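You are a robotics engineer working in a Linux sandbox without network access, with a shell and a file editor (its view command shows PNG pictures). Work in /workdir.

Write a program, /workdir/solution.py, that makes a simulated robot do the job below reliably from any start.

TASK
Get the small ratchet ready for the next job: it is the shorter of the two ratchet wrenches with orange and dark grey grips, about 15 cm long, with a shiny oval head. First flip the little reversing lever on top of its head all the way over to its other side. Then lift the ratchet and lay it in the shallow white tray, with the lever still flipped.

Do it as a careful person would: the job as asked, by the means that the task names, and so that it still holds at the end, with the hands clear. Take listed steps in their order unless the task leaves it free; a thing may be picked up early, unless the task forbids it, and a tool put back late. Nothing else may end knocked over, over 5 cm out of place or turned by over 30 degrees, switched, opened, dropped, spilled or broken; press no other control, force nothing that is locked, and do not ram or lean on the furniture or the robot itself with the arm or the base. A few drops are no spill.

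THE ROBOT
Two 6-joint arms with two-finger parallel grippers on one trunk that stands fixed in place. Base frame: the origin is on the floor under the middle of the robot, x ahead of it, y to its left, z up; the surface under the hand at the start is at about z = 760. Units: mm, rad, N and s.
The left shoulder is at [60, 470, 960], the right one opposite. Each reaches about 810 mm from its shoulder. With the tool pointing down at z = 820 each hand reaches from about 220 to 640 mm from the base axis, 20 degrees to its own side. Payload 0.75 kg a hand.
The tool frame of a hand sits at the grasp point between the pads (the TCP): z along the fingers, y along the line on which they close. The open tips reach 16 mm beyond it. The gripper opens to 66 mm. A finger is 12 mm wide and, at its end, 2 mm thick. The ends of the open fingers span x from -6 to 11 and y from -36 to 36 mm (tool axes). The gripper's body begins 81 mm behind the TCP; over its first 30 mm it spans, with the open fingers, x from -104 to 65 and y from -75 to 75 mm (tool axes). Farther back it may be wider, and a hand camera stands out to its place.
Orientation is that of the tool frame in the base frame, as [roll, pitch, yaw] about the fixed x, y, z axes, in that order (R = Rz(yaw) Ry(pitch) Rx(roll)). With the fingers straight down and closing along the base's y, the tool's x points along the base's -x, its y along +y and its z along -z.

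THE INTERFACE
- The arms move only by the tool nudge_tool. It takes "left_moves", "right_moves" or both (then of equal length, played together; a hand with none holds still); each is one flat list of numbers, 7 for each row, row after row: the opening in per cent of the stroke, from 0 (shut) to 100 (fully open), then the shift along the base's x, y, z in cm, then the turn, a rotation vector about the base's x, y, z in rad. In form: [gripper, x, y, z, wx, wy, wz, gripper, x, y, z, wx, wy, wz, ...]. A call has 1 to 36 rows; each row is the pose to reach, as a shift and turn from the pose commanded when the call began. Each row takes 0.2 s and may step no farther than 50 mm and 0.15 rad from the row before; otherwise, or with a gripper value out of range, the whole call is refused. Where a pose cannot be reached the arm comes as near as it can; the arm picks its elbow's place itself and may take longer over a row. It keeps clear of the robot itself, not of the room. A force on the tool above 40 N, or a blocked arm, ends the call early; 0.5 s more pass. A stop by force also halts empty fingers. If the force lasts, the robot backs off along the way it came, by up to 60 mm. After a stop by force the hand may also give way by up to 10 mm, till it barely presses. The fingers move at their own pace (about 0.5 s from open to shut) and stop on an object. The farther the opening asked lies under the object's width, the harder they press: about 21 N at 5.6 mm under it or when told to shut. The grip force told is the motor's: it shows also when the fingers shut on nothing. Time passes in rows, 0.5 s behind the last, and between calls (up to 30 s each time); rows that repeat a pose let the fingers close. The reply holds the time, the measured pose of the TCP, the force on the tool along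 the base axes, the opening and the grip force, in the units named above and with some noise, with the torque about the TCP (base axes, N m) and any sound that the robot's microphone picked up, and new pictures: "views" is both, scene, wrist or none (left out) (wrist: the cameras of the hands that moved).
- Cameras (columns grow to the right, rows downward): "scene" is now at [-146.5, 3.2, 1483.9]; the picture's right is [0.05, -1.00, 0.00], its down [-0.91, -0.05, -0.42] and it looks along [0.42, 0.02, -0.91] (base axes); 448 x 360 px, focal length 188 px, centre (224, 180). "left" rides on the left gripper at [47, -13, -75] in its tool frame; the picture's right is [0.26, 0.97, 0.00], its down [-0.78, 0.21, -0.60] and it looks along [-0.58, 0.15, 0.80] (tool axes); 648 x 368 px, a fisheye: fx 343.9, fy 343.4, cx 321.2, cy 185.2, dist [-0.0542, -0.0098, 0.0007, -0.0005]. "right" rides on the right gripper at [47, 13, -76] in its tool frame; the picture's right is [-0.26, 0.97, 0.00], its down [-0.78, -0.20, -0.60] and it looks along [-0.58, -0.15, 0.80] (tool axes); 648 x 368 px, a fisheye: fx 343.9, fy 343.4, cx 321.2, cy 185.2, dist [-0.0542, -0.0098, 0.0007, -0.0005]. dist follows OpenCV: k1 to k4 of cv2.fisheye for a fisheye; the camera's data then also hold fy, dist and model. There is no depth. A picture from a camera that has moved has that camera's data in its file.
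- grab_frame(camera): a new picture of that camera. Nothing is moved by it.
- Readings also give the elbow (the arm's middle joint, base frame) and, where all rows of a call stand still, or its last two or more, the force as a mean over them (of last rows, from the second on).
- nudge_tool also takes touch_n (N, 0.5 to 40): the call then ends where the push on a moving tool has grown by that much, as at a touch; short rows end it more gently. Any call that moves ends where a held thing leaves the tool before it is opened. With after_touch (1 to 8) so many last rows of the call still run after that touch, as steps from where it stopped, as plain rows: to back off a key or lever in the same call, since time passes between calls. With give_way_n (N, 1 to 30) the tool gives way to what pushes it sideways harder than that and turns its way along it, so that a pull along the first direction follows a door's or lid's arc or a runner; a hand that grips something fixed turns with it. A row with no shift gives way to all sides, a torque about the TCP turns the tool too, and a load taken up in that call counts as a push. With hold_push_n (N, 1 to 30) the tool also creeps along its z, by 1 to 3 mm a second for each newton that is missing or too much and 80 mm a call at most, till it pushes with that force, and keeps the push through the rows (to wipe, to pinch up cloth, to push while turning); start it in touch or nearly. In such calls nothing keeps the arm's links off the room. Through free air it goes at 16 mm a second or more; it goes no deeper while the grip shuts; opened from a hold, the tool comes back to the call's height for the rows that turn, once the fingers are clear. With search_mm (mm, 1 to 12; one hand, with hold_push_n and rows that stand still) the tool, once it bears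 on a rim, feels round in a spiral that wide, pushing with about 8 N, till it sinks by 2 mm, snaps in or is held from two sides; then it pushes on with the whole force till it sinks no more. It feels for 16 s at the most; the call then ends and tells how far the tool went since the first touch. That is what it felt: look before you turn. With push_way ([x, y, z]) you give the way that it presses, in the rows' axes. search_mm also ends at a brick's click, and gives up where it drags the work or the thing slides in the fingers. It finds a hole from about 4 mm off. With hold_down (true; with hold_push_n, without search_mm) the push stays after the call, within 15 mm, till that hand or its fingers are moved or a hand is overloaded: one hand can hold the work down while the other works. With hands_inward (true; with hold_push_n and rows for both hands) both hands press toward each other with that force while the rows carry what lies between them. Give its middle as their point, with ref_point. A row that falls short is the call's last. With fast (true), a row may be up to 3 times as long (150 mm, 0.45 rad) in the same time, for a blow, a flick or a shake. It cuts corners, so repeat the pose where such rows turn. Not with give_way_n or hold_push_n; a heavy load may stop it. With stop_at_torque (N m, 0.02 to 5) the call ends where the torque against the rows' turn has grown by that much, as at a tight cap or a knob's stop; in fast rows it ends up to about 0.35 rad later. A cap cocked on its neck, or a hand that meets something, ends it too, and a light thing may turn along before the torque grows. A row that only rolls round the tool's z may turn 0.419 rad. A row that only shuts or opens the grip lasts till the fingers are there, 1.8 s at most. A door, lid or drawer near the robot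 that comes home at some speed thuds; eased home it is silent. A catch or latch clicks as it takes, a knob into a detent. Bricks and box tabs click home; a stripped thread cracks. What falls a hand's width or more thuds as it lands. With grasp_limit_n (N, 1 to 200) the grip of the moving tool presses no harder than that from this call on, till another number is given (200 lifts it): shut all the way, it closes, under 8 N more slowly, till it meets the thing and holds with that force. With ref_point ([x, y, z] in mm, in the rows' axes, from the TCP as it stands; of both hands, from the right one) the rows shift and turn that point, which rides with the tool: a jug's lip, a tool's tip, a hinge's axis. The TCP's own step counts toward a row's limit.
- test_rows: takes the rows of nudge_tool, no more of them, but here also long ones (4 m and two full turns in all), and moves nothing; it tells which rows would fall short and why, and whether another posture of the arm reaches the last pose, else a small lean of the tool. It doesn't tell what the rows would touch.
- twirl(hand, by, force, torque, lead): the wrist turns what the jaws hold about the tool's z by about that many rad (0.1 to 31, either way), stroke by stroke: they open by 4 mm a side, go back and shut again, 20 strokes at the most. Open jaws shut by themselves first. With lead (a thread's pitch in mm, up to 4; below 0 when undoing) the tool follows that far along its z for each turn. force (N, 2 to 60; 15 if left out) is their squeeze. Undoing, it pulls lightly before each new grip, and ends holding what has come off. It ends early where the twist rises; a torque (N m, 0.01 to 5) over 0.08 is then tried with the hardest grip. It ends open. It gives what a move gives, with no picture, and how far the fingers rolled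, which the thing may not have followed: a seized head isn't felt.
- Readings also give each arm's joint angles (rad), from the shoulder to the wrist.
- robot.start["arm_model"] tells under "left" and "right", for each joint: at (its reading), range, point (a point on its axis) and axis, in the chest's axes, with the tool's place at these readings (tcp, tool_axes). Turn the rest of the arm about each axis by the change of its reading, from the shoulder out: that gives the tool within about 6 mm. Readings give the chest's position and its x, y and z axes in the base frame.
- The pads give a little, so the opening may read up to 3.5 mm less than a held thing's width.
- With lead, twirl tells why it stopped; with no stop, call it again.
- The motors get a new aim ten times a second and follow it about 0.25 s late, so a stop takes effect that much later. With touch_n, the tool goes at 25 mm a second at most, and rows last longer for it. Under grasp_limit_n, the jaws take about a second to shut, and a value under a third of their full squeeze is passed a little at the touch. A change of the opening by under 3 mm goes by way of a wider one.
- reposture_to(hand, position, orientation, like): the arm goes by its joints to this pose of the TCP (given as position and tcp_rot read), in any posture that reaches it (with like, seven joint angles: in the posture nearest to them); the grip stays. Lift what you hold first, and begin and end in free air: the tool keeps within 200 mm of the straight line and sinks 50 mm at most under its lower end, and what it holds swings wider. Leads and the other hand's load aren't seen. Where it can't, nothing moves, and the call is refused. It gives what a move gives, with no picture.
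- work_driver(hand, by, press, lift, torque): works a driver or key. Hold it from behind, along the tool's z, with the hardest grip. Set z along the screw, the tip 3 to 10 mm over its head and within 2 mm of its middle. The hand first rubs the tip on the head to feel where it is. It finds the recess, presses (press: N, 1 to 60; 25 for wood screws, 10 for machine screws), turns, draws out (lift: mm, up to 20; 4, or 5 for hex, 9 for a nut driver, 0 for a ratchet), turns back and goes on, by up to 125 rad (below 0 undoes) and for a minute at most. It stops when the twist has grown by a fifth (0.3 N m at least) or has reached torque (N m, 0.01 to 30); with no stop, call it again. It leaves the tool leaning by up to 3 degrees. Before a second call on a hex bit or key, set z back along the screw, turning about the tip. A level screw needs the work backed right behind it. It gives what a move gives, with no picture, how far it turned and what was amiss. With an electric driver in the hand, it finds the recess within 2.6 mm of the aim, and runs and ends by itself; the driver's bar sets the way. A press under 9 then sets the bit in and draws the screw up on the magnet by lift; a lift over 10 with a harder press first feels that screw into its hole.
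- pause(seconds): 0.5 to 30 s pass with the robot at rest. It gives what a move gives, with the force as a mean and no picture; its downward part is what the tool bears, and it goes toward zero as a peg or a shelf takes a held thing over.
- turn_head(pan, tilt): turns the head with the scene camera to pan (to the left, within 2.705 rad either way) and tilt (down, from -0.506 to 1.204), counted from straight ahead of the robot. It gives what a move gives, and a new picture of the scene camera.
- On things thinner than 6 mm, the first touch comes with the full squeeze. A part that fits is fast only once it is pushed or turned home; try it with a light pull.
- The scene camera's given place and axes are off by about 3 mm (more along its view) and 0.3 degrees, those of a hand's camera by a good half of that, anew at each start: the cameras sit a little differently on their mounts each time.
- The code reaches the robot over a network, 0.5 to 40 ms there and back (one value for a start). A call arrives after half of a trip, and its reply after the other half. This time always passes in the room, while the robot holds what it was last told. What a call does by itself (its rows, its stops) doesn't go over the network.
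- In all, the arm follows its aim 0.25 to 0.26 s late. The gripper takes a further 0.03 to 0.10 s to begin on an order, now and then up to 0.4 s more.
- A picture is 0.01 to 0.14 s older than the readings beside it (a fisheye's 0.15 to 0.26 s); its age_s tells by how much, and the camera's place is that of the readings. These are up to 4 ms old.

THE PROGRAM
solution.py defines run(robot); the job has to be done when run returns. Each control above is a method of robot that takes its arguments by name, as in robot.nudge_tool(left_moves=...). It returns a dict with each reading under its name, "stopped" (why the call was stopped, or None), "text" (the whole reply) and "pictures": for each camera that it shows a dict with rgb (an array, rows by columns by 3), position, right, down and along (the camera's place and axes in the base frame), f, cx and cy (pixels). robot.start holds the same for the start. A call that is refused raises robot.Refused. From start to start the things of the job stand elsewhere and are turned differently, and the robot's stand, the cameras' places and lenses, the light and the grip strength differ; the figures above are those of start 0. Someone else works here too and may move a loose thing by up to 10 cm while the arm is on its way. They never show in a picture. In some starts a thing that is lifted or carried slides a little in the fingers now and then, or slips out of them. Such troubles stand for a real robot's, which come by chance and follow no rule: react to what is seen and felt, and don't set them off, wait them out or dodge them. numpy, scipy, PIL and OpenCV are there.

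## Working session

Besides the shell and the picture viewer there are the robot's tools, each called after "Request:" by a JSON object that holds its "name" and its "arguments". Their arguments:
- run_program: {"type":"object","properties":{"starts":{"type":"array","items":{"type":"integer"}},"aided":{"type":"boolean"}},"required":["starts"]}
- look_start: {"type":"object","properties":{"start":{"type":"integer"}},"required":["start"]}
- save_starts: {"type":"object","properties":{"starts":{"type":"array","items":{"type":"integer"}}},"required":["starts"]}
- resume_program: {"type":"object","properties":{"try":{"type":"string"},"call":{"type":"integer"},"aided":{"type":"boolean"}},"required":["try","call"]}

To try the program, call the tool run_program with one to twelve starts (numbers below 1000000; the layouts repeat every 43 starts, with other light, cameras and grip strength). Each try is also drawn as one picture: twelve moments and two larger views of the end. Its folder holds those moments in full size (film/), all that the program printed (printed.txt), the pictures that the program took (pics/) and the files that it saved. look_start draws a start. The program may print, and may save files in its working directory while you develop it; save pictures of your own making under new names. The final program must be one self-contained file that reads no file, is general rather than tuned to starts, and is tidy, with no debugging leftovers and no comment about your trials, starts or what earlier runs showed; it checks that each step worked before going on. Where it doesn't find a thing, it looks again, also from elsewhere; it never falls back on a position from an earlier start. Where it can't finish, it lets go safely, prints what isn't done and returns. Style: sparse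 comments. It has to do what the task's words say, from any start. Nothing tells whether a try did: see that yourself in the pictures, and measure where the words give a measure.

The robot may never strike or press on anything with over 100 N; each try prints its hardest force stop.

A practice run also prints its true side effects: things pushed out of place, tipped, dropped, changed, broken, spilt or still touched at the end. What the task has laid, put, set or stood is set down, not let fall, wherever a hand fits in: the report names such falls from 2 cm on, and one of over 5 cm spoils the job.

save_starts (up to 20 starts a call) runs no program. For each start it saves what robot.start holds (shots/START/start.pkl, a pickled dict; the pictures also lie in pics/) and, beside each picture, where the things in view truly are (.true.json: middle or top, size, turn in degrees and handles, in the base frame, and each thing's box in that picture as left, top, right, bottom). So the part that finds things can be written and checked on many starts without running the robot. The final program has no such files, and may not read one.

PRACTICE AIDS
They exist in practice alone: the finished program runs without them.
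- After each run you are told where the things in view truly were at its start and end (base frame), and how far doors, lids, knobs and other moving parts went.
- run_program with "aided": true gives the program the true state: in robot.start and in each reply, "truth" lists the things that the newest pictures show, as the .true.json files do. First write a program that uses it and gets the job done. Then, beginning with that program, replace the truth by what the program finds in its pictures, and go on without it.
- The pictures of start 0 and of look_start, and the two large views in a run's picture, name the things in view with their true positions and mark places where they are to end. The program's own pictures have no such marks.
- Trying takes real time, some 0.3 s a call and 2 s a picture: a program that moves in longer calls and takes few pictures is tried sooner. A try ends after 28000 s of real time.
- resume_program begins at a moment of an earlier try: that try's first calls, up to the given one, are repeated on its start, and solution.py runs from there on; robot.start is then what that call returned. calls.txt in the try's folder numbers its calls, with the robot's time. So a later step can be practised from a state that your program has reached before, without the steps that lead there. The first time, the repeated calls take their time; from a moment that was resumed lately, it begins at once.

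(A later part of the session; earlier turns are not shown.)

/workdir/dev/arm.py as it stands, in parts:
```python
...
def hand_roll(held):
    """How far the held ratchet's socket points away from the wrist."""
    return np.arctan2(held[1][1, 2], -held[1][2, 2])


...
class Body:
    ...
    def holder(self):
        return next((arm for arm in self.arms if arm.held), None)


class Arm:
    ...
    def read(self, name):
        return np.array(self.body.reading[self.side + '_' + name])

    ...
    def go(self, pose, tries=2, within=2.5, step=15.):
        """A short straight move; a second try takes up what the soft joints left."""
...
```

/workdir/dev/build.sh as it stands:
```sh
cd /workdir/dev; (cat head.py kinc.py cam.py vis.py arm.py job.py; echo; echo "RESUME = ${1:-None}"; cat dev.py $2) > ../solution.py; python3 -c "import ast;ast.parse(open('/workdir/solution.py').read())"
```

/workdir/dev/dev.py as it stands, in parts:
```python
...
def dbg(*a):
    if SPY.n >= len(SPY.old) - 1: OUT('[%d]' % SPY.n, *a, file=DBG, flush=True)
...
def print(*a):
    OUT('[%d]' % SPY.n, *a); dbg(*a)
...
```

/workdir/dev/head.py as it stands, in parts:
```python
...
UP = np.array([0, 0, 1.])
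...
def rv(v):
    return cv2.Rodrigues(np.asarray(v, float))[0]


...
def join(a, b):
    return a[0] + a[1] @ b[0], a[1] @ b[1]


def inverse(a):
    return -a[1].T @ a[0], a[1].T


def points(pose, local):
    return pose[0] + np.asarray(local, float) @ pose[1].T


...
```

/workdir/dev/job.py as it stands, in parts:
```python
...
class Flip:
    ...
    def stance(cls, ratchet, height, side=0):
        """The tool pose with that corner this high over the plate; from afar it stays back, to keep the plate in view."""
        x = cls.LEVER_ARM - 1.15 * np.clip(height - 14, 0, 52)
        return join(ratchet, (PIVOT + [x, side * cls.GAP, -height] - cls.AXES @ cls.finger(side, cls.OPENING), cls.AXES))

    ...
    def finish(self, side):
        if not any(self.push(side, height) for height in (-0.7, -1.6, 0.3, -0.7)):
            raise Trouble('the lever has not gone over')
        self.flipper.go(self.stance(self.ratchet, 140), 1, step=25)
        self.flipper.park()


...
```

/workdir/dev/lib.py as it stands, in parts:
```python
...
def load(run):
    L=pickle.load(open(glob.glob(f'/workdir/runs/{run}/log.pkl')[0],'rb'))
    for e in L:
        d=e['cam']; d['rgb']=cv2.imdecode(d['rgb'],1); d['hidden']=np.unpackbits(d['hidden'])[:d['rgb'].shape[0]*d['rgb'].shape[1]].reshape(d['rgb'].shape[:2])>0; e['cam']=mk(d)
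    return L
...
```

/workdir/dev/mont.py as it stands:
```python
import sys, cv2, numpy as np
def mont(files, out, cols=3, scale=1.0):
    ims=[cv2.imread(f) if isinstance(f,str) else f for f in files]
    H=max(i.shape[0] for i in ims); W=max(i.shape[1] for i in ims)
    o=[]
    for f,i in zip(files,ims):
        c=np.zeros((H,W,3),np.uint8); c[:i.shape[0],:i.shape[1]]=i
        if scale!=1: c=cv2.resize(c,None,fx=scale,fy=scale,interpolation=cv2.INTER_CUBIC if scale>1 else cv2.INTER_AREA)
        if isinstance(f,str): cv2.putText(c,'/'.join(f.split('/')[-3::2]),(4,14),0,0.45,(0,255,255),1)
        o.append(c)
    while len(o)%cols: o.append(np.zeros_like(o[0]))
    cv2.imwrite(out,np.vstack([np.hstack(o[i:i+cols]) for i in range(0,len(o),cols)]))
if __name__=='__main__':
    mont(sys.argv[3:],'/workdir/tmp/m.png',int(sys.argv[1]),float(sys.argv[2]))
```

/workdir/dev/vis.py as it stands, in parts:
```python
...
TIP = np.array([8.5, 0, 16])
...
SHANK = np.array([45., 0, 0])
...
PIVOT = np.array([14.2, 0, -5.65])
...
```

```bash
cd /workdir/dev; cat job.py dev.py x4.py sum.sh
```

```text
# ---------------------------------------------------------------- flipping the lever

class Flip:
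    """One hand holds the ratchet in the air; a finger of the other pushes the lever over as its gripper closes."""
    OPENING = 36.
    GAP = 9.
    LEVER_ARM = 5.5
    AXES = frame([np.tan(0.33), 0, 1], np.array([-1., 0, 0]))

    def __init__(self, holder, flipper):
        self.holder, self.flipper = holder, flipper
        self.ratchet, self.votes = None, 0

    @staticmethod
    def finger(side, opening):
        """The corner of the fingertip that pushes a lever standing on this side, in the tool frame."""
        return TIP - [0, side * opening / 2, 0]

    @classmethod
    def stance(cls, ratchet, height, side=0):
        """The tool pose with that corner this high over the plate; from afar it stays back, to keep the plate in view."""
        x = cls.LEVER_ARM - 1.15 * np.clip(height - 14, 0, 52)
        return join(ratchet, (PIVOT + [x, side * cls.GAP, -height] - cls.AXES @ cls.finger(side, cls.OPENING), cls.AXES))

    def stages(self, place):
        """Poses of the ratchet at this place in which the free hand gets at the lever, the easiest first."""
        options, way = [], np.sign(self.flipper.kin.shoulder[1])
        for azimuth, slope, spin in grid([-0.35, 0, 0.35], np.arange(0, 1.1, 0.22), np.arange(24) * np.pi / 12):
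            normal = np.array([np.sin(azimuth) * np.cos(slope), way * np.cos(azimuth) * np.cos(slope), np.sin(slope)])
            R = frame(-normal, UP) @ rv([0, 0, spin])
            ratchet = place - R @ SHANK, R
            poses = [(self.holder, join(ratchet, inverse(self.holder.held)))]
            poses += [(self.flipper, self.stance(ratchet, height)) for height in (0, 130)]
            ease = min(min(arm.kin.ease(pose), (points(pose, GRIPPER)[:, 2].min() - RIM - 20) / 50) for arm, pose in poses)
            sweep = abs(np.cross(UP, self.flipper.kin.wrist(poses[1][1])) @ normal) / 500
            options.append((min(ease, sweep), ratchet))
        dbg('stage ease %.2f' % max(o[0] for o in options))
        return [ratchet for ease, ratchet in sorted(options, key=lambda o: -o[0]) if ease > 0.1]

    def see(self, reach):
        """Updates the ratchet's pose and the votes on the lever's angle from a new picture."""
        cam = self.flipper.look()
        found, match = find_plate(cam, self.ratchet, reach)
        if match < 0.85 and reach < 40:
            found, match = max((found, match), find_plate(cam, self.ratchet, 40), key=lambda f: f[1])
        plate('plate %.2f angle %.0f' % (match, LEVER_ANGLES[lever_votes(cam, found).argmax()]), self.flipper, found)
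        if not match > 0.75:
            raise Trouble('the lever is not in sight')
        self.votes = self.votes + lever_votes(cam, found)
        old, new = (points(pose, PIVOT) - cam.p for pose in (self.ratchet, found))
        if reach > 12 or np.linalg.norm(new - old) > 8:
            self.ratchet = found
        else:
            depth = np.interp(match, [0.75, 0.9], [np.linalg.norm(old), np.linalg.norm(new)])
            R = rv(0.4 * logr(found[1] @ self.ratchet[1].T)) @ self.ratchet[1]
            self.ratchet = cam.p + depth * unit(new) - R @ PIVOT, R

    def angle(self):
        """The lever's angle in degrees, from all pictures since it was last touched; its stops are at 25 either way."""
        return LEVER_ANGLES[np.argmax(self.votes)]

    def fingertip(self, side):
        """Where the pushing corner is: along the ratchet from the pivot, out to this side, and over the plate."""
        tip = points(self.flipper.pose, self.finger(side, self.flipper.opening))
        return (points(inverse(self.ratchet), tip) - PIVOT) * [1, side, -1]

    def creep(self, side, out, height):
        goal = points(self.ratchet, PIVOT + [self.LEVER_ARM, side * out, -height])
        self.flipper.creep(self.finger(side, self.flipper.opening), goal)

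    def approach(self, stage):
        """Brings the two hands together and tells on which side the lever stands."""
        holder, flipper = self.holder, self.flipper
        holder.rise(TABLE + 130)
        holder.travel(join(stage, inverse(holder.held)))
        holder.go(join(stage, inverse(holder.held)), within=6)
        holder.check_grasp()
        self.ratchet = join(holder.pose, holder.held)
        flipper.opening = self.OPENING
        flipper.travel(self.stance(self.ratchet, 140))
        for height, reach in ((70, 60), (42, 15), (23, 15)):
            flipper.go(self.stance(self.ratchet, height), within=height / 10, step=10)
            self.see(reach)
        return 1 if self.angle() > 0 else -1

    def line_up(self, side, height):
        """Sets the fingertip beside the lever's blade, this high over the plate."""
        self.flipper.go(self.stance(self.ratchet, 13, side), step=10)
        self.see(10)
        for over in (6, height, height, height, height):
            self.creep(side, self.GAP, over)
            self.see(6)
            miss = np.abs(self.fingertip(side) - [self.LEVER_ARM, self.GAP, height])
            if (miss < [1.5, 2, 0.9]).all():
                return
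        if (miss > [2.5, 3, 1.6]).any():
            raise Trouble('the fingertip does not come to the lever')

    def push(self, side, height):
        """Pushes the lever away from this side, and tells whether it is at its far stop."""
        self.line_up(side, height)
        gap, was_over = self.fingertip(side)[1], side * self.angle() < -19
        sounds = self.flipper.body.sounds = []
        for beyond in (2, 4.5):
            clicked = 'click' in sounds
            self.flipper.grip(self.OPENING - 2 * (gap + beyond))
        self.see(6)
        # The arms give way, so the push goes on in small steps till one has followed the lever's click.
        for _ in range(5):
            along, out, _ = self.fingertip(side)
            if clicked or was_over or along > 9 or not -2.5 < out < 4:
                break
            clicked = 'click' in sounds
            self.creep(side, out - 2.5, height)
            self.see(6)
        _, out, over = self.fingertip(side)
        self.flipper.grip(self.OPENING)
        self.flipper.go(self.stance(self.ratchet, 26, side), within=5, step=10)
        self.votes = 0
        self.see(15)
        dbg('pushed', sounds, was_over, 'out %.1f over %.1f angle %.0f' % (out, over, self.angle()))
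        return side * self.angle() < 0 and ('click' in sounds or (was_over and out < 1 and over < 2))

    def finish(self, side):
        if not any(self.push(side, height) for height in (-0.7, -1.6, 0.3, -0.7)):
            raise Trouble('the lever has not gone over')
        self.flipper.go(self.stance(self.ratchet, 140), 1, step=25)
        self.flipper.park()


# ---------------------------------------------------------------- the job

class Job:
    def __init__(self, robot):
        self.robot, self.body = robot, Body(robot)
        self.tray = self.edge = self.first_side = self.put = None
        self.flipped = self.laid = False
        self.tried_stages, self.setbacks = [], 0

    def survey(self):
        """Finds the tray and the table's edge with the head's camera, and gives its picture."""
        for pan in np.roll([0, 0.3, -0.3], -self.setbacks):
            cam = Cam(self.robot.turn_head(pan=float(pan), tilt=1.1)['pictures']['scene'])
            cam.hidden = shadow(cam, [body for arm in self.body.arms for body in arm.outline()])
            keep('scene', None, cam)
            tray = find_tray(cam, np.array([430, 0]), 420)
            if tray:
                self.tray, self.edge = tray, table_edge(cam)
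                tray_truth(self.tray)
                return cam
        raise Trouble('the tray is not in sight')

    def placer(self):
        return self.body.nearest(self.tray[0])

    def overlook(self, arm, place):
        """Looks down at a place from high above and gives the ratchet's pose there, or None."""
        turn = rv(UP * (0, 0.5, -0.5)[self.setbacks % 3])
        arm.opening = STROKE
        arm.rise(TABLE + 110)
        arm.travel(arm.aim(place, turn @ frame(-UP, level(arm.kin.shoulder - place)), np.array([-60, 0, 195])))
        return find_ratchet(arm.look(), place, 150)

    def likely_places(self, scene):
        """Where the ratchet was put, the clear and the faint orange spots, and after a setback the table's whole front."""
        spots = [s for least in (0.28, 0.2) for s in sorted(orange_spots(scene, least, (70, 2000)), key=lambda s: s[0])]
        places = [points(self.put, ORANGE)] if self.put else []
        places += [s for s in spots if -10 < s[0] - self.edge < 300 + 50 * min(self.setbacks, 2)]
        if self.setbacks:
            places += list(grid(self.edge + np.array([60, 150, 240]), [0, 130, -130, 260, -260], [TABLE + AXIS_HEIGHT]))
        dbg('places', self.edge, *places[:6])
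        return [p for p in places if self.body.nearest(p).distance(p) < 720 and abs(p[1]) < 450]

    def find(self, scene):
        """Gives an arm that has the ratchet in view, and the ratchet's pose."""
        tried = []
        for place in self.likely_places(scene):
            if all(np.linalg.norm(place - t) > 35 for t in tried):
                tried.append(place)
                arm = self.placer() if self.placer().distance(place) < 590 else self.body.nearest(place)
                self.body.other(arm).park()
                ratchet = self.overlook(arm, place)
                if ratchet:
                    return arm, ratchet
        raise Trouble('the ratchet is not in sight')

    def close_in(self, arm, ratchet):
        """Comes down to the ratchet look by look, each setback by another way; gives its pose and the hand's for the grasp."""
        aside, lean = np.array([-20, 0, 12]) * (self.setbacks % 3), (0.42, 0.42, 0.1)[self.setbacks % 3]
        for _ in range(4):
            wrist = arm.kin.ik(arm.grasp_pose(ratchet, lean))[5]
            arm.travel(arm.grasp_pose(ratchet, lean, aside + [-65, 0, 60], wrist))
            expected, ratchet = ratchet, find_ratchet(arm.look(), points(ratchet, ORANGE), 130)
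            if not ratchet:
                raise Trouble('the ratchet is not where it was seen')
            truth('mid', arm, ratchet)
            if np.abs(points(ratchet, ENDS) - points(expected, ENDS)).max() < 30:
                break
        else:
            raise Trouble('the views of the ratchet disagree')
        by_wall = abs(rim_distance(self.tray, points(ratchet, SHANK))) < 28
        arm.opening, wrist = 20. if by_wall else 26. if on_side(ratchet) else 34., arm.q[5]
        arm.go(arm.grasp_pose(ratchet, lean, aside / 2 + [-20, 0, 30], wrist))
        ratchet, overlap = fit_grip(arm.look(), ratchet, [5, 5, 4, 0.05, 0.02, 0.03])
        truth('near %.2f' % overlap, arm, ratchet)
        if overlap < 0.84:
            raise Trouble('the ratchet is not where it was seen')
        return ratchet, arm.grasp_pose(ratchet, lean, wrist=wrist)

    def pick(self, arm, ratchet):
        """Takes the ratchet by its shank, with the grip on the camera's side, and lifts it."""
        ratchet, (p, R) = self.close_in(arm, ratchet)
        self.flipped, self.laid, self.put, self.tried_stages = False, False, None, []
        above = p + 14 * UP
        for _ in range(3):
            arm.go((above, R))
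            arm.touch_down(p[2])
            miss = (p - arm.pose[0]) * [1, 1, 0]
            dbg('miss', miss @ R)
            if (np.abs(miss @ R[:, :2]) < [4.5, max(arm.opening / 2 - 10, 3)]).all():
                break
            above = above + miss / 2
        if on_side(ratchet):
            arm.grip(15)
            arm.touch_down(p[2])
        arm.grip(0)
        dbg('width', arm.width)
        if not 7 < arm.width < 14:
            raise Trouble('the fingers missed the shank')
        arm.held = between_pads(join(inverse(arm.pose), ratchet))
        arm.rise(TABLE + 75)
        arm.check_grasp()

    def tray_pose(self, arm, heading=None):
        """The tool pose for laying the ratchet down in the tray, in the way round that is easier for the arm.

        The hand leans so that the ratchet settles where its weight doesn't push the lever back.
        """
        roll = hand_roll(arm.held)
        way = np.sign(roll - 0.17 * (self.first_side or 0))
        lean = way * np.clip(0.96 - way * roll, 0, 0.42)
        tails = [end * level(self.tray[1][:, 0]) for end in (1, -1)]
        if heading is not None:
            tails = [max(tails, key=heading.dot)]
        middle = self.tray[0] - UP * (RIM - TABLE - 3 - AXIS_HEIGHT)
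        aside = way * np.interp(abs(roll + lean), [1, 1.6], [4, 18])
        poses = [arm.carrying(MIDDLE, middle + aside * np.cross(UP, tail), tail, lean) for tail in tails]
        return max(poses, key=lambda pose: min(arm.kin.spare(pose), 30) - 30 * max(abs(arm.kin.ik(pose)[5]) - 1.8, 0))

    def table_pose(self, giver, taker):
        """Where to put the ratchet down, clear of tray and edge, so that the taker reaches it."""
        options = []
        for x, y, yaw in grid(self.edge + np.arange(40, 230, 18), np.arange(-126, 127, 18), np.arange(12) * np.pi / 6):
            place, tail = np.array([x, y, TABLE + AXIS_HEIGHT]), np.array([np.cos(yaw), np.sin(yaw), 0])
            if giver.distance(place) > 650 or taker.distance(place) > 630:
                continue
            spine = place + (SPINE - SHANK)[:, :1] * tail
            ahead = spine[:, 0] - self.edge
            room = min(rim_distance(self.tray, spine).min() - 10, ahead.min(), 290 - ahead.max())
            pose = giver.carrying(SHANK, place, tail)
            if room > 20 and giver.kin.ease(pose) > 0.16:
                wrist = abs(taker.kin.ik((place, frame(-UP, tail)))[5])
                cost = (max(60 - room, 0) + 0.7 * max(taker.distance(place) - 560, 0) + max(40 - giver.kin.spare(pose), 0)
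                        + 40 * max(wrist - 2.3, 0) + 2 * abs(giver.kin.ik(pose)[5] - giver.q[5]))
                options.append((cost, pose))
        if not options:
            raise Trouble('there is no free place for the ratchet on the table')
        dbg('relay cost %.0f' % min(options, key=lambda o: o[0])[0])
        return min(options, key=lambda o: o[0])[1]

    def set_on_table(self, giver, taker):
        p, R = self.table_pose(giver, taker)
        giver.rise(TABLE + 75)
        giver.travel((p + 65 * UP, R))
        giver.go((p + 40 * UP, R), within=5)
        self.put = giver.put_down(p[2], 32)
        giver.park()

    def relay(self, giver):
        """Passes the ratchet by way of the table to the hand nearest the tray, which may be the same one."""
        taker = self.placer()
        self.set_on_table(giver, taker)
        ratchet = self.overlook(taker, points(self.put, ORANGE))
        if not ratchet:
            raise Trouble('the ratchet is not where it was put')
        self.pick(taker, ratchet)

    def stage(self, holder):
        """A pose for flipping that has not been tried with this grasp, or None."""
        along, _, out = points(holder.held, SHANK)
        if abs(along) > 10 or out > 13 or abs(hand_roll(holder.held)) > 1.6 or len(self.tried_stages) > 1:
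            return None
        place = np.array([np.clip(self.edge + 120, 340, 400), 0, TABLE + 150])
        for pose in Flip(holder, self.body.other(holder)).stages(place):
            if all(np.linalg.norm(logr(pose[1] @ R.T)) > 0.45 for R in self.tried_stages):
                return pose

    def flip(self, holder, stage):
        self.tried_stages.append(stage[1])
        flip = Flip(holder, self.body.other(holder))
        side = flip.approach(stage)
        self.first_side = self.first_side or side
        flip.finish(self.first_side)
        self.flipped = True

    def serves(self, arm):
        return arm is self.placer() or arm.kin.spare(self.tray_pose(arm)) > arm.reserve - 10

    def lay(self, arm):
        """Hovers high enough for the head to see the tray once more, then lays the ratchet down in it."""
        p, R = self.tray_pose(arm)
        arm.travel(arm.aim(p + 150 * UP, R, np.zeros(3)))
        self.survey()
        if not self.serves(arm):
            raise Trouble('the tray is now out of reach')
        p, R = self.tray_pose(arm, R[:, 0])
        arm.travel(arm.aim(p + 70 * UP, R, np.zeros(3)))
        arm.check_grasp()
        p, R = arm.aim(*self.tray_pose(arm, R[:, 0]), np.zeros(3))
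        arm.go((p + 40 * UP, R), 3)
        self.put, self.laid = arm.put_down(p[2], 24), True

    def in_tray(self, cam, ratchet):
        """Whether both ends of the ratchet lie within the tray, best judged in the one picture that shows both."""
        tray, grip = find_tray(cam, self.tray[0], 30), points(ratchet, ORANGE)
        ends = points(ratchet, ENDS[:2]) + (grip - cam.p) * (RIM - 8 - grip[2]) / (grip[2] - cam.p[2])
        if not tray or abs(tray[1][:, 0] @ self.tray[1][:, 0]) < 0.985:
            tray = self.tray
            if np.abs(ends - points(self.put, ENDS[:2])).max() < 35:
                ends = points(self.put, ENDS[:2])
        dbg('in tray', tray is self.tray, points(inverse(tray), ends).ravel(), 'roll %.0f' % np.degrees(roll_of(ratchet)))
        return (np.abs(points(inverse(tray), ends)[:, :2]) < [95, 48]).all()

    def withdraw(self):
        """Parks both hands, the empty ones first."""
        for arm in sorted(self.body.arms, key=lambda arm: (bool(arm.held), -arm.opening)):
            if not arm.held and arm.pose[0][2] < TABLE + 200:
                arm.grip(max(arm.opening, 24))
                arm.back_out(70)
            arm.park()

    def work(self):
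        """Goes on from the state that things are in, and tells whether the job is seen to be done."""
        self.withdraw()
        for arm in self.body.arms:
            if not arm.shift.any() and not arm.held:
                arm.calibrate()
        scene = self.survey()
        if not self.body.holder():
            arm, ratchet = self.find(scene)
            if self.laid and self.in_tray(arm.view, ratchet):
                return True
            self.pick(arm, ratchet)
        for _ in range(3):
            holder = self.body.holder()
            if self.serves(holder):
                stage = not self.flipped and self.stage(holder)
                if stage:
                    self.flip(holder, stage)
                if self.flipped:
                    self.lay(holder)
                    return False
            self.relay(holder)
        raise Trouble('no grasp serves for both lever and tray')

    def attempt(self, step, *arguments):
        try:
            return step(*arguments)
        except (Trouble, self.robot.Refused) as trouble:
            print('Trouble:', trouble)
            self.setbacks += 1

    def do(self):
        done = any(self.attempt(self.work) for _ in range(12))
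        holder = self.body.holder()
        if holder:
            self.attempt(self.set_on_table, holder, holder)
        self.attempt(self.withdraw)
        if not done:
            print('Not done:', 'making sure that the ratchet lies in the tray' if self.laid else
                  'laying the ratchet in the tray' if self.flipped else 'flipping the lever, laying the ratchet in the tray')


def run(robot):
    Job(robot).do()


import pickle, time, traceback
np.set_printoptions(precision=1, suppress=True, linewidth=170)
LOG = []
SPY = None
def dbg(*a):
    if SPY.n >= len(SPY.old) - 1: OUT('[%d]' % SPY.n, *a, file=DBG, flush=True)
OUT, DBG = print, open('dbg.txt', 'w')
def print(*a):
    OUT('[%d]' % SPY.n, *a); dbg(*a)
def pack(r): return dict(r, pictures={k: dict(p, rgb=cv2.imencode('.png', np.asarray(p['rgb']))[1]) for k, p in (r.get('pictures') or {}).items()})
def unpack(r): return dict(r, pictures={k: dict(p, rgb=cv2.imdecode(p['rgb'], 1)) for k, p in r['pictures'].items()})
class Spy:
    def __init__(s, robot):
        s.r = robot; s.start = robot.start; s.Refused = robot.Refused; s.truth = robot.start.get('truth', []); s.n = 0; s.last = robot.start; s.replies = [pack(robot.start)]; s.old = []
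        if RESUME:
            import glob
            s.old = pickle.load(open(glob.glob('/workdir/runs/%s*/replies.pkl' % RESUME[0])[0], 'rb'))[:RESUME[1] + 1]
            s.replies = s.old[:1]; s.start = unpack(s.old[0])
    def __getattr__(s, name):
        def call(**kw):
            s.n += 1
            if s.n < len(s.old):
                assert s.old[s.n]['name'] == name, (s.n, name)
                r = unpack(s.old[s.n])
            else: r = getattr(s.r, name)(**kw)
            s.replies.append(dict(pack(r), name=name))
            if 'truth' in r and r.get('pictures'): s.truth = r['truth']
            if 'left_position' in r: s.last = r
            if r['stopped'] and 'touch_n' not in kw: dbg('   STOP', r['stopped'])
            for l in r['text'].split('\n'):
                if any(w in l.lower() for w in ('out of reach', 'heard', 'short')): dbg('   >', l[:200])
            return r
        return call
    def thing(s, name):
        for x in s.truth:
            if x['name'] == name: return x
        return {}
def keep(kind, arm, cam):
    LOG.append(dict(kind=kind, n=SPY.n, cam=dict(cam.__dict__), truth=SPY.truth, side=arm and arm.side, tool=arm and arm.pose, width=arm and arm.width, held=arm and arm.held, opening=arm and arm.opening))
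def truth(tag, arm, ratchet, blind=False):
    local = join(inverse(arm.pose), ratchet)
    if not blind: LOG[-1].update(tag=tag, pose=ratchet)
    dbg(tag, arm.side, 'shank in tool', points(local, SHANK), 'X', local[1][:, 0] * 57.3, 'roll %.0f' % np.degrees(roll_of(ratchet)), 'at', points(ratchet, SHANK), 'true', SPY.thing('small ratchet').get('centre'), 'lever', SPY.thing('small ratchet reverse lever').get('now'))
def plate(tag, arm, ratchet):
    LOG[-1].update(tag=tag, pose=ratchet, now=SPY.thing('small ratchet reverse lever').get('now'))
    t = join(inverse(ratchet), arm.pose)
    dbg(tag, 'corner', (points(t, TIP + [0, arm.opening / 2, 0]) - PIVOT) * [1, 1, -1], 'tilt', t[1][:2, 2] * 57.3, 'w', arm.width, 'lever', LOG[-1]['now'], 'at', points(ratchet, PIVOT))
def tray_truth(tray):
    LOG[-1].update(tag='tray', pose=tray)
    dbg('tray', tray[0], 'yaw %.1f' % np.degrees(np.arctan2(tray[1][1, 0], tray[1][0, 0])), 'true', [x['centre'] for x in SPY.truth if x['name'] == 'spares tray' and 'centre' in x])
real_run = run
def run(robot):
    global SPY
    SPY = Spy(robot)
    try: real_run(SPY)
    except Exception: print(traceback.format_exc()[-1500:])
    finally:
        for e in LOG:
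            e['cam']['rgb'] = cv2.imencode('.png', e['cam']['rgb'])[1]; e['cam']['hidden'] = np.packbits(e['cam']['hidden'])
        pickle.dump(SPY.replies, open('replies.pkl', 'wb')); pickle.dump(LOG, open('log.pkl', 'wb')); print('end t', SPY.last['t'], 'calls', SPY.n, 'pictures', len(LOG))

# test only: staged faults
FAULT = {}
_init = Job.__init__
def _i(self, robot):
    _init(self, robot)
    FAULT['kind'] = 'ABCDEF'[int(round(robot.start['left_position'][0] * 10)) % 6]
    print('fault', FAULT['kind'])
Job.__init__ = _i
def fire(kind):
    if FAULT.get('kind') == kind:
        FAULT['kind'] = None; print('fire', kind); return True
def drop(arm):
    SPY.nudge_tool(**{arm.side + '_moves': [45., 0, 0, 0, 0, 0, 0] * 4})
    SPY.nudge_tool(**{arm.side + '_moves': [0., 0, 0, 0, 0, 0, 0] * 4})
_cg = Arm.check_grasp
def cg(self):
    if fire('A'): drop(self)
    return _cg(self)
Arm.check_grasp = cg
_lu = Flip.line_up
def lu(self, *a):
    return _lu(self, *a)
Flip.line_up = lu
_lay = Job.lay
def lay(self, arm):
    if fire('C'): drop(arm)
    if fire('F'):
        p, R = self.tray_pose(arm); arm.travel(arm.aim(p + [25, 20, 100], R, np.zeros(3))); drop(arm)
    return _lay(self, arm)
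Job.lay = lay
_pd = Arm.put_down
def pd(self, floor, opening):
    if opening == 24 and fire('D'): drop(self)
    if opening != 24 and fire('B'): drop(self)
    return _pd(self, floor, opening)
Arm.put_down = pd
_pick = Job.pick
def pick(self, arm, r):
    a = r[0][0]
    if fire('E'): r = r[0] + [95 * np.cos(a), 95 * np.sin(a), 0], rv([0, 0, .5]) @ r[1]
    return _pick(self, arm, r)
Job.pick = pick
_td = Arm.touch_down
def td(self, floor):
    return _td(self, floor)
Arm.touch_down = td
for d in /workdir/runs/$1_*; do echo "== $(basename $d)"; grep -E 'Trouble|STOP|pushed|in tray|Not done|Traceback|end t|> .*(thud|short|reach)' $d/dbg.txt | cut -c1-170; done
```

```bash
cd /workdir/runs; grep -n -B14 -A3 'STOP' 030_start92/dbg.txt | cut -c1-200 | head -120
```

```text
137-[167] plate 0.92 angle 22 corner [-54.8 -39.1  62.1] tilt [24.4  2.7] w 35.6 lever None at [307.1  22.8 922.5]
138-[170] plate 0.98 angle 18 corner [-27.3 -23.9  40.9] tilt [19.1 -0.5] w 35.6 lever None at [308.3  23.2 922.9]
139-[173] plate 0.98 angle 22 corner [ -5.  -16.8  23.6] tilt [18.5  0.1] w 35.6 lever None at [309.3  22.1 923. ]
140-[176] plate 0.97 angle 18 corner [ 6.1 -8.9 12.9] tilt [19.3 -0.1] w 35.6 lever None at [309.1  21.7 923.5]
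141-[181] plate 0.96 angle 15 corner [  6.1 -10.2   5.7] tilt [19.4 -0.3] w 35.6 lever None at [309.   21.6 924.5]
142-[186] plate 0.96 angle 8 corner [  3.5 -10.2  -1.4] tilt [18.9  0.8] w 35.6 lever None at [308.8  21.4 925.3]
143-[190] plate 0.96 angle 15 corner [ 4.7 -9.2 -1.1] tilt [19.   0.8] w 35.9 lever None at [309.3  21.3 925.6]
144-[193] plate 0.96 angle 18 corner [ 6.1 -1.1  0.2] tilt [17.6  7.6] w 7.7 lever None at [307.7  20.2 930.4]
145-[197] plate 0.98 angle 20 corner [ -6.4 -12.7  24.5] tilt [17.   5.2] w 35.3 lever None at [307.8  20.9 931.5]
146-[197] pushed [] True out 1.3 over 0.4 angle 20
147-[200] plate 0.98 angle 20 corner [  4.6 -10.3  12.5] tilt [18.4  0.4] w 35.3 lever None at [308.3  19.8 932. ]
148-[205] plate 0.97 angle 18 corner [ 6.4 -8.6  5.6] tilt [19.2  0.8] w 35.6 lever None at [308.3  20.1 932.8]
149-[210] plate 0.97 angle 5 corner [ 5.5 -7.9  6. ] tilt [20.3 -0.3] w 34.4 lever None at [310.4  15.8 930.2]
150-[215] plate 0.97 angle 8 corner [ 4.4 -8.2  6.6] tilt [21.3 -2. ] w 34.8 lever None at [312.2  10.6 927.8]
151:[216]    STOP stopped in row 3 (left hand): the force on the tool passed its limit at 40 N (the readings are from after the stop) (hand on the other arm); the commanded pose is now the measured on
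152-[216] Trouble: the left hand was stopped
153-[222] tray match 1.70
154-[222] tray [ 458.6 -168.4  782. ] yaw 46.3 true []
155-[222] stage ease 0.56
156-[226] held 0.98 right shank in tool [ 9.4 -0.6  9.2] X [57.   0.6 -5.5] roll 110 at [344.5   3.9 910.7] true None lever None
157-[229] plate 0.95 angle 18 corner [-51.2 -43.5  62.3] tilt [22.   4.8] w 35.7 lever None at [322.   11.7 938.7]
158-[231] plate 0.98 angle 30 corner [-26.5 -21.6  42.3] tilt [18.6  0.9] w 35.7 lever None at [323.4  11.3 938.4]
159-[233] plate 0.98 angle 20 corner [ -6.6 -18.7  23.1] tilt [19.   0.2] w 35.7 lever None at [323.2  10.9 937.5]
160-[235] plate 0.97 angle 20 corner [ 5.6 -8.9 13.6] tilt [19.2  0.1] w 35.7 lever None at [324.   10.1 936.7]
161-[240] plate 0.97 angle 15 corner [ 5.4 -9.5  6.2] tilt [19.6 -0.7] w 35.4 lever None at [323.9   9.3 936.8]
162-[245] plate 0.96 angle 20 corner [ 4.2 -8.3  6.5] tilt [20.  -1.2] w 35.1 lever None at [324.2   5.5 932.7]
163-[250] plate 0.97 angle 20 corner [ 3.1 -8.6  6.9] tilt [22.  -2.9] w 35.1 lever None at [325.3   0.9 928.4]
164:[254]    STOP stopped in row 3 (left hand): the force on the tool passed its limit at 40 N (the readings are from after the stop) (hand on the other arm); the commanded pose is now the measured on
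165-[254] Trouble: the left hand was stopped
166-[260] tray match 1.70
167-[260] tray [ 458.5 -169.3  782. ] yaw 46.3 true []
--
179-[276] miss [-0.7  0.7 -0.1]
180-[278] touch True left 3.1 [ -7.4 -12.9   0.7]
181-[279] width 10.8
182-[282] held 0.96 right shank in tool [ 0.7 -0.6  8.9] X [57.2  0.8 -2.4] roll 90 at [356.9 -59.7 826.6] true None lever None
183-[282] stage ease 0.64
184-[286] held 0.98 right shank in tool [ 0.9 -1.2 11.1] X [57.1  1.  -4.6] roll 105 at [341.9   0.8 909.5] true None lever None
185-[289] plate 0.94 angle 20 corner [-53.5 -41.2  59.8] tilt [22.7  3.6] w 35.7 lever None at [311.5  17.1 931.1]
186-[291] plate 0.97 angle 22 corner [-27.5 -19.1  41.4] tilt [18.9 -0.1] w 35.7 lever None at [314.3  16.1 930.9]
187-[293] plate 0.98 angle 20 corner [ -5.3 -19.1  23.6] tilt [19.2 -0.1] w 35.7 lever None at [313.3  16.  931. ]
188-[295] plate 0.98 angle 12 corner [ 5.3 -9.1 13.1] tilt [18.7  1.2] w 35.7 lever None at [313.3  15.5 930.9]
189-[300] plate 0.96 angle 20 corner [ 5.9 -9.6  5.6] tilt [19.1  0.6] w 36.0 lever None at [313.7  15.3 931.6]
190-[305] plate 0.97 angle 18 corner [ 5.1 -9.4  5.8] tilt [19.6 -0.5] w 35.7 lever None at [315.2  10.8 929.7]
191-[310] plate 0.97 angle 18 corner [ 4.5 -8.8  5.8] tilt [20.4 -1.5] w 34.6 lever None at [316.4   6.3 927. ]
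192-[315] plate 0.96 angle 22 corner [ 3.6 -9.   5.6] tilt [22.2 -2.3] w 35.7 lever None at [319.5   2.1 924.8]
193:[316]    STOP stopped in row 2 (left hand): the force on the tool passed its limit at 40 N (the readings are from after the stop) (hand on the other arm); the commanded pose is now the measured on
194-[316] Trouble: the left hand was stopped
195-[322] tray match 1.68
196-[322] tray [ 458.4 -169.8  782. ] yaw 46.3 true []
```

```bash
cd /workdir/runs; grep -h 'pushed' 02[48]_*/dbg.txt 029_*/dbg.txt 030_*/dbg.txt | cut -c1-120; echo; grep -n -B14 -A3 'STOP' 030_start90/dbg.txt | cut -c1-200 | head -60
```

```text
[81] pushed ['click'] False out -0.3 over -0.7 angle 22
[60] pushed ['click'] False out 0.2 over -1.3 angle 20
[86] pushed ['click'] False out -0.7 over -0.4 angle 18
[79] pushed ['click'] False out 0.1 over -0.5 angle 20
[55] pushed ['click'] False out -1.0 over -1.7 angle 15
[80] pushed ['click'] False out -0.5 over -0.3 angle 22
[69] pushed ['click'] False out -1.0 over -0.7 angle 22
[83] pushed ['click'] False out 0.0 over -1.0 angle 20
[84] pushed ['click'] False out -0.2 over -1.1 angle 22
[98] pushed ['click'] False out -0.5 over -0.0 angle 15
[78] pushed ['click'] False out -0.8 over -2.2 angle 15
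[94] pushed ['click'] False out 0.5 over -1.8 angle 22
[81] pushed ['click'] False out 0.0 over -0.6 angle 18
[81] pushed ['click'] False out -0.3 over -1.2 angle 12
[96] pushed ['click'] False out -1.5 over -0.5 angle 18
[94] pushed ['click'] False out -0.5 over -1.1 angle 20
[78] pushed ['click'] False out 0.3 over -1.0 angle 18
[83] pushed ['click'] False out -0.4 over -2.0 angle 25
[79] pushed ['click'] False out -0.3 over -0.9 angle 20
[83] pushed ['click'] False out -0.8 over -0.8 angle 20
[92] pushed ['click'] False out -0.4 over -0.3 angle 18
[78] pushed ['click'] False out 0.5 over -0.8 angle 18
[58] pushed ['click'] False out -0.0 over -1.3 angle 20
[54] pushed ['click'] False out -0.4 over -0.9 angle 20
[113] pushed [] True out 0.5 over -1.2 angle 25
[77] pushed ['click'] False out -0.7 over 0.9 angle 22
[54] pushed ['click'] False out 0.2 over -0.1 angle 18
[115] pushed [] True out -0.2 over 2.4 angle 20
[133] pushed [] True out -0.4 over 3.4 angle 20
[150] pushed [] True out -0.3 over -0.5 angle 20
[78] pushed ['click'] False out -1.5 over -0.6 angle 20
[371] pushed [] True out 3.3 over -2.4 angle 25
[390] pushed [] True out 1.4 over -2.1 angle 25
[406] pushed [] True out -0.1 over 0.3 angle 22
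[96] pushed ['click'] False out -0.7 over 3.2 angle 20
[57] pushed ['click'] False out -0.3 over -1.1 angle 20
[97] pushed ['click'] False out -0.6 over -1.9 angle 22
[60] pushed ['click'] False out 0.5 over -0.8 angle 18
[85] pushed ['click'] False out 0.3 over -0.3 angle 20
[81] pushed ['click'] False out -0.2 over -1.5 angle 22
[78] pushed ['click'] False out -0.2 over -1.7 angle 25
[140] pushed ['click'] False out -4.8 over 4.2 angle 20
[96] pushed ['click'] False out -0.0 over -1.1 angle 12
[56] pushed ['click'] False out 0.1 over -1.7 angle 20
[197] pushed [] True out 1.3 over 0.4 angle 20
[364] pushed [] True out -0.5 over 0.1 angle 20
[78] pushed ['click'] False out -0.7 over -0.2 angle 25
[130] pushed [] True out 0.3 over 0.2 angle 20
[93] pushed ['click'] False out -0.5 over -0.6 angle 15
[116] pushed ['click'] False out -0.8 over 0.3 angle 22

31-[50] miss [ 0.6  0.3 -0.1]
32-[52] touch True left -4.6 [-2.7 -2.8 -1.5]
33-[53] width 10.8
34-[56] held 0.94 right shank in tool [ 1.8 -0.8  4.8] X [56.7  1.7  7.8] roll 90 at [345.6 -35.2 830.4] true None lever None
35-[56] stage ease 0.60
36-[59] held 0.96 right shank in tool [ 1.  -1.1  8.5] X [57.1  1.9  4.3] roll 102 at [349.8   4.9 907.1] true None lever None
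37-[62] plate 0.96 angle -25 corner [-61.5 -23.2  62.5] tilt [18.  -4.4] w 36.4 lever None at [332.5  27.2 920.2]
38-[64] plate 0.98 angle -20 corner [-27.3 -21.6  42.8] tilt [18.3 -0.3] w 36.4 lever None at [333.9  26.3 921.5]
39-[66] plate 0.98 angle -20 corner [ -5.8 -18.3  22.6] tilt [19.7  0.6] w 36.4 lever None at [334.2  25.6 922. ]
40-[68] plate 0.97 angle -25 corner [ 6.8 -9.4 13.7] tilt [19.   0.8] w 36.4 lever None at [333.1  24.7 922.9]
41-[73] plate 0.97 angle -22 corner [  5. -10.   5.] tilt [18.9  0.6] w 36.3 lever None at [333.5  25.  923.3]
42-[78] plate 0.96 angle -25 corner [ 4.  -9.8  4.5] tilt [19.6  0.7] w 35.5 lever None at [336.4  21.2 922.9]
43-[83] plate 0.96 angle -28 corner [ 3.8 -9.5  4.4] tilt [20.8 -0.1] w 35.0 lever None at [339.4  16.5 921.7]
44-[88] plate 0.96 angle -25 corner [ 3.3 -9.1  4.2] tilt [22.2 -0.7] w 34.7 lever None at [342.9  12.3 920. ]
45:[90]    STOP stopped in row 2 (left hand): the force on the tool passed its limit at 40 N (the readings are from after the stop) (hand on the other arm); the commanded pose is now the measured one
46-[90] Trouble: the left hand was stopped
47-[96] tray match 1.69
48-[96] tray [ 420.1 -200.6  782. ] yaw 154.6 true []
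```

```bash
cd /workdir/dev; cat lib.py; cat > t30.py <<'E'
import sys, glob, pickle, numpy as np
from lib import *
np.set_printoptions(precision=1, suppress=True, linewidth=170)
for d in sorted(glob.glob('/workdir/runs/029_*') + glob.glob('/workdir/runs/030_*') + glob.glob('/workdir/runs/028_*')):
    L = pickle.load(open(d + '/log.pkl', 'rb'))
    held = None
    for e in L:
        t = e.get('tag', '')
        if t.startswith('held'): held = join(inverse(e['tool']), e['pose']); last = None
        if t.startswith('plate') and held is not None:
            tt = join(inverse(e['pose']), e['tool'])
            c = (points(tt, TIP + [0, e['opening'] / 2, 0]) - PIVOT) * [1, 1, -1]
            if c[2] < 8 and e['opening'] > 30 and abs(hand_roll(held)) > 0.9:
                print(d[-11:], e['n'], 'roll %.0f' % np.degrees(hand_roll(held)), points(held, SHANK), 'X', held[1][:, 0] * 57.3, 'tcp in ratchet', tt[0], 'corner', c)
E
python3 t30.py
```

```text
import pickle, json, glob, time, sys
sys.path.insert(0,'/workdir/dev')
from mont import mont
for f in ('head','kinc','cam','vis'): exec(open(f'/workdir/dev/{f}.py').read())
np.set_printoptions(precision=2, suppress=True, linewidth=170)
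def tool(s,h): return np.array(s[h+'_position']),Rot.from_euler('xyz',s[h+'_tcp_rot']).as_matrix()
def start(i): return pickle.load(open(f'/workdir/shots/{i}/start.pkl','rb'))
def true(i):
    T=json.load(open(f'/workdir/shots/{i}/pics/000_scene.true.json'))['things']
    return [x for x in T if x['name']=='small ratchet'][0],[x for x in T if x['name']=='spares tray' and 'centre' in x][0]
def mk(d):
    c=Cam.__new__(Cam); c.__dict__=d; return c
def wrap(a,m=360): return (a+m/2)%m-m/2
def dbg(*a,**k): pass
def load(run):
    L=pickle.load(open(glob.glob(f'/workdir/runs/{run}/log.pkl')[0],'rb'))
    for e in L:
        d=e['cam']; d['rgb']=cv2.imdecode(d['rgb'],1); d['hidden']=np.unpackbits(d['hidden'])[:d['rgb'].shape[0]*d['rgb'].shape[1]].reshape(d['rgb'].shape[:2])>0; e['cam']=mk(d)
    return L
def bgr(e,txt=True):
    im=e['cam'].rgb[:,:,::-1].copy()
    if txt: cv2.putText(im,'%d %s'%(e['n'],e.get('tag','')),(4,360),0,.6,(0,255,255),2)
    return im
def rect(cam,pose,z=-5.65,mm=.1,marks=True,gain=True):
    x,y=np.meshgrid(np.arange(-14,28,mm),np.arange(-13,13,mm),indexing='ij')
    uv=cam.project(points(pose,np.stack([x,y,x*0+z],-1))).astype('f4')
    im=cv2.remap(cam.rgb[:,:,::-1],uv,None,cv2.INTER_CUBIC)
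    if gain: im=np.clip((im/np.percentile(im,97))**.6*255,0,255).astype('u1')
    if marks:
        for (cx,cy,r) in ((0,0,6.4),(9.24,6.79,1.29),(9.24,-6.79,1.29),(14.2,0,2.98)):
            for a in np.arange(0,6.28,.4): im[int((cx+r*np.cos(a)+14)/mm):,int((cy+r*np.sin(a)+13)/mm):][:2,:2]=(0,0,255)
    return np.ascontiguousarray(im)Traceback (most recent call last):
  File "/workdir/dev/t30.py", line 13, in <module>
    if c[2] < 8 and e['opening'] > 30 and abs(hand_roll(held)) > 0.9:
                                              ^^^^^^^^^
NameError: name 'hand_roll' is not defined
```

```bash
cd /workdir/dev; sed -i "s/^from lib import \*/from lib import *\nexec(open('arm.py').read())/" t30.py; python3 t30.py
```

```text
029_start89 360 roll -73 [-4.6  0.2 10.7] X [57.3 -0.9  1.4] tcp in ratchet [ 22.3   7.7 -29.1] corner [  5.5 -10.    5.3]
029_start89 365 roll -73 [-4.6  0.2 10.7] X [57.3 -0.9  1.4] tcp in ratchet [ 21.4   8.5 -23.1] corner [ 4.5 -8.9 -1.1]
029_start89 378 roll -73 [-4.6  0.2 10.7] X [57.3 -0.9  1.4] tcp in ratchet [ 21.7   9.1 -29.1] corner [ 4.3 -8.4  5.1]
029_start89 383 roll -73 [-4.6  0.2 10.7] X [57.3 -0.9  1.4] tcp in ratchet [ 23.3   9.2 -22.4] corner [ 6.1 -8.1 -1.8]
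029_start89 395 roll -73 [-4.6  0.2 10.7] X [57.3 -0.9  1.4] tcp in ratchet [ 22.5   9.4 -29.2] corner [ 6.  -8.4  5.3]
029_start89 400 roll -73 [-4.6  0.2 10.7] X [57.3 -0.9  1.4] tcp in ratchet [ 22.6   8.8 -23.8] corner [ 5.9 -8.7 -0.3]
030_start90 73 roll 77 [ 1.  -1.1  8.5] X [57.1  1.9  4.3] tcp in ratchet [ 21.9   7.8 -28.7] corner [  5. -10.   5.]
030_start90 78 roll 77 [ 1.  -1.1  8.5] X [57.1  1.9  4.3] tcp in ratchet [ 21.1   7.7 -28.5] corner [ 4.  -9.8  4.5]
030_start90 83 roll 77 [ 1.  -1.1  8.5] X [57.1  1.9  4.3] tcp in ratchet [ 20.7   8.2 -28.2] corner [ 3.8 -9.5  4.4]
030_start90 88 roll 77 [ 1.  -1.1  8.5] X [57.1  1.9  4.3] tcp in ratchet [ 20.    8.7 -28. ] corner [ 3.3 -9.1  4.2]
030_start90 114 roll 78 [-6. -1. 11.] X [ 50.    1.1 -28. ] tcp in ratchet [ 22.9   7.7 -29.5] corner [  6.2 -10.2   5.8]
030_start90 119 roll 78 [-6. -1. 11.] X [ 50.    1.1 -28. ] tcp in ratchet [ 21.1   7.  -27.8] corner [  4.3 -10.4   3.6]
030_start90 124 roll 78 [-6. -1. 11.] X [ 50.    1.1 -28. ] tcp in ratchet [12.9  3.4 -7.2] corner [ -4.4 -14.3 -16.6]
030_start90 129 roll 78 [-6. -1. 11.] X [ 50.    1.1 -28. ] tcp in ratchet [ 21.1   6.4 -20.5] corner [  4.9 -11.4  -3.5]
030_start90 133 roll 78 [-6. -1. 11.] X [ 50.    1.1 -28. ] tcp in ratchet [ 20.9   7.2 -23.2] corner [  4.5 -10.3  -0.9]
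030_start92 181 roll 66 [8.6 0.2 8.3] X [57.1  0.1 -4.4] tcp in ratchet [ 23.    7.9 -29.2] corner [  6.1 -10.2   5.7]
030_start92 186 roll 66 [8.6 0.2 8.3] X [57.1  0.1 -4.4] tcp in ratchet [ 20.5   7.5 -22.5] corner [  3.5 -10.2  -1.4]
030_start92 190 roll 66 [8.6 0.2 8.3] X [57.1  0.1 -4.4] tcp in ratchet [ 21.7   8.4 -22.7] corner [ 4.7 -9.2 -1.1]
030_start92 205 roll 66 [8.6 0.2 8.3] X [57.1  0.1 -4.4] tcp in ratchet [ 23.1   9.3 -29.4] corner [ 6.4 -8.6  5.6]
030_start92 210 roll 66 [8.6 0.2 8.3] X [57.1  0.1 -4.4] tcp in ratchet [ 22.2  10.1 -29.6] corner [ 5.5 -7.9  6. ]
030_start92 215 roll 66 [8.6 0.2 8.3] X [57.1  0.1 -4.4] tcp in ratchet [ 21.3  10.1 -29.9] corner [ 4.4 -8.2  6.6]
030_start92 240 roll 72 [ 9.4 -0.6  9.2] X [57.   0.6 -5.5] tcp in ratchet [ 22.1   8.8 -29.6] corner [ 5.4 -9.5  6.2]
030_start92 245 roll 72 [ 9.4 -0.6  9.2] X [57.   0.6 -5.5] tcp in ratchet [ 21.1  10.  -29.8] corner [ 4.2 -8.3  6.5]
030_start92 250 roll 72 [ 9.4 -0.6  9.2] X [57.   0.6 -5.5] tcp in ratchet [ 20.    9.9 -29.9] corner [ 3.1 -8.6  6.9]
030_start92 300 roll 79 [ 0.9 -1.2 11.1] X [57.1  1.  -4.6] tcp in ratchet [ 22.8   8.2 -29.4] corner [ 5.9 -9.6  5.6]
030_start92 305 roll 79 [ 0.9 -1.2 11.1] X [57.1  1.  -4.6] tcp in ratchet [ 22.3   8.5 -29.4] corner [ 5.1 -9.4  5.8]
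030_start92 310 roll 79 [ 0.9 -1.2 11.1] X [57.1  1.  -4.6] tcp in ratchet [ 21.8   9.2 -29.3] corner [ 4.5 -8.8  5.8]
030_start92 315 roll 79 [ 0.9 -1.2 11.1] X [57.1  1.  -4.6] tcp in ratchet [ 20.8   9.  -29.1] corner [ 3.6 -9.   5.6]
030_start92 342 roll 83 [-3.2 -1.7 13.6] X [ 44.2   1.1 -36.4] tcp in ratchet [ 22.8   9.1 -29.7] corner [ 5.2 -9.2  6.5]
030_start92 347 roll 83 [-3.2 -1.7 13.6] X [ 44.2   1.1 -36.4] tcp in ratchet [ 20.1  12.2 -20.7] corner [ 2.2 -6.6 -1.9]
030_start92 352 roll 83 [-3.2 -1.7 13.6] X [ 44.2   1.1 -36.4] tcp in ratchet [ 21.4  11.  -20.8] corner [ 3.8 -8.2 -1.4]
030_start92 357 roll 83 [-3.2 -1.7 13.6] X [ 44.2   1.1 -36.4] tcp in ratchet [ 21.4  10.8 -20.9] corner [ 4.1 -8.3 -1.5]
030_start97 89 roll 76 [ 6.4  1.2 17.9] X [57.2 -2.8 -2.4] tcp in ratchet [ 21.5   8.7 -29.4] corner [ 4.3 -9.6  6.2]
030_start97 94 roll 76 [ 6.4  1.2 17.9] X [57.2 -2.8 -2.4] tcp in ratchet [ 22.3   8.9 -22.4] corner [ 5.3 -9.6 -0.6]
```

```bash
cd /workdir/dev; cat > t31.py <<'E'
import sys, glob, re, numpy as np
rows = []
for f in sorted(glob.glob('/workdir/runs/02[0-9]_*/dbg.txt') + glob.glob('/workdir/runs/030_*/dbg.txt')):
    seq = []
    for l in open(f):
        m = re.search(r'corner \[([^\]]*)\].* w ([\d.]+)', l)
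        if m: seq.append((float(m.group(1).split()[2]), float(m.group(2))))
        else: seq.append((99, 0))
    for i in range(len(seq) - 2):
        if 10.5 < seq[i][0] < 17 and seq[i + 1][0] < 10 and seq[i + 2][0] < 50:
            rows.append((seq[i + 2][0], seq[i + 1][0], f.split('/')[3]))
rows.sort()
print(len(rows)); print(rows[:5]); print(rows[-22:])
E
python3 t31.py
```

```text
64
[(-1.9, 6.5, '030_start92'), (-1.8, 5.1, '029_start89'), (-1.6, 5.9, '029_start92'), (-1.6, 6.3, '024_start72'), (-1.5, 4.9, '028_start75')]
[(-0.6, 5.6, '023_start58'), (-0.6, 5.6, '024_start69'), (-0.6, 5.6, '028_start74'), (-0.6, 5.7, '030_start95'), (-0.6, 5.8, '029_start95'), (-0.6, 6.2, '030_start97'), (-0.6, 6.8, '029_start86'), (-0.5, 5.6, '024_start60'), (-0.5, 5.6, '029_start88'), (-0.5, 5.8, '029_start89'), (-0.5, 6.4, '023_start52'), (-0.4, 6.0, '023_start54'), (-0.3, 5.3, '029_start89'), (-0.3, 6.2, '023_start57'), (-0.2, 5.6, '029_start93'), (-0.1, 5.7, '029_start86'), (0.4, 6.5, '029_start88'), (3.6, 5.8, '030_start90'), (4.5, 5.0, '030_start90'), (5.8, 5.6, '030_start92'), (6.0, 5.6, '030_start92'), (6.5, 6.2, '030_start92')]
```

```bash
cd /workdir/dev; cp job.py old/job_030.py; python3 - <<'E'
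s = open('job.py').read()
def rep(a, b):
    global s
    assert s.count(a) == 1, a
    s = s.replace(a, b)
rep("self.ratchet, self.votes = None, 0\n", "self.ratchet, self.votes, self.swivel = None, 0, np.eye(3)\n")
rep('''    def fingertip(self, side):
''', '''    def site(self):
        """The ratchet's pose, swivelled about the spot where the finger meets the lever."""
        spot = PIVOT + [self.LEVER_ARM, 0, 0]
        return join(self.ratchet, (spot - self.swivel @ spot, self.swivel))

    def fingertip(self, side):
''')
rep("return (points(inverse(self.ratchet), tip) - PIVOT)", "return (points(inverse(self.site()), tip) - PIVOT)")
rep("goal = points(self.ratchet, PIVOT + [self.LEVER_ARM", "goal = points(self.site(), PIVOT + [self.LEVER_ARM")
rep("self.flipper.go(self.stance(self.ratchet, 13, side), step=10)", "self.flipper.go(self.stance(self.site(), 13, side), step=10)")
rep('''            if (miss < [1.5, 2, 0.9]).all():
                return
''', '''            if (miss < [1.5, 2, 0.9]).all():
                return
            if self.fingertip(side)[2] > over + 3.5:
                break
''')
rep("self.flipper.go(self.stance(self.ratchet, 26, side), within=5, step=10)", "self.flipper.go(self.stance(self.site(), 26, side), within=5, step=10)")
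rep("was_over and out < 1 and over < 2", "was_over and out < 2 and over < 2")
rep('''    def finish(self, side):
''', '''    def finish(self, side):
        if side * hand_roll(self.holder.held) < -1:
            # The idle finger would come down on the holder's fingers.
            self.swivel = rv(UP * side * -0.3)
''')
open('job.py', 'w').write(s)
E
sh build.sh None x4.py
```

```text
(no output)
```

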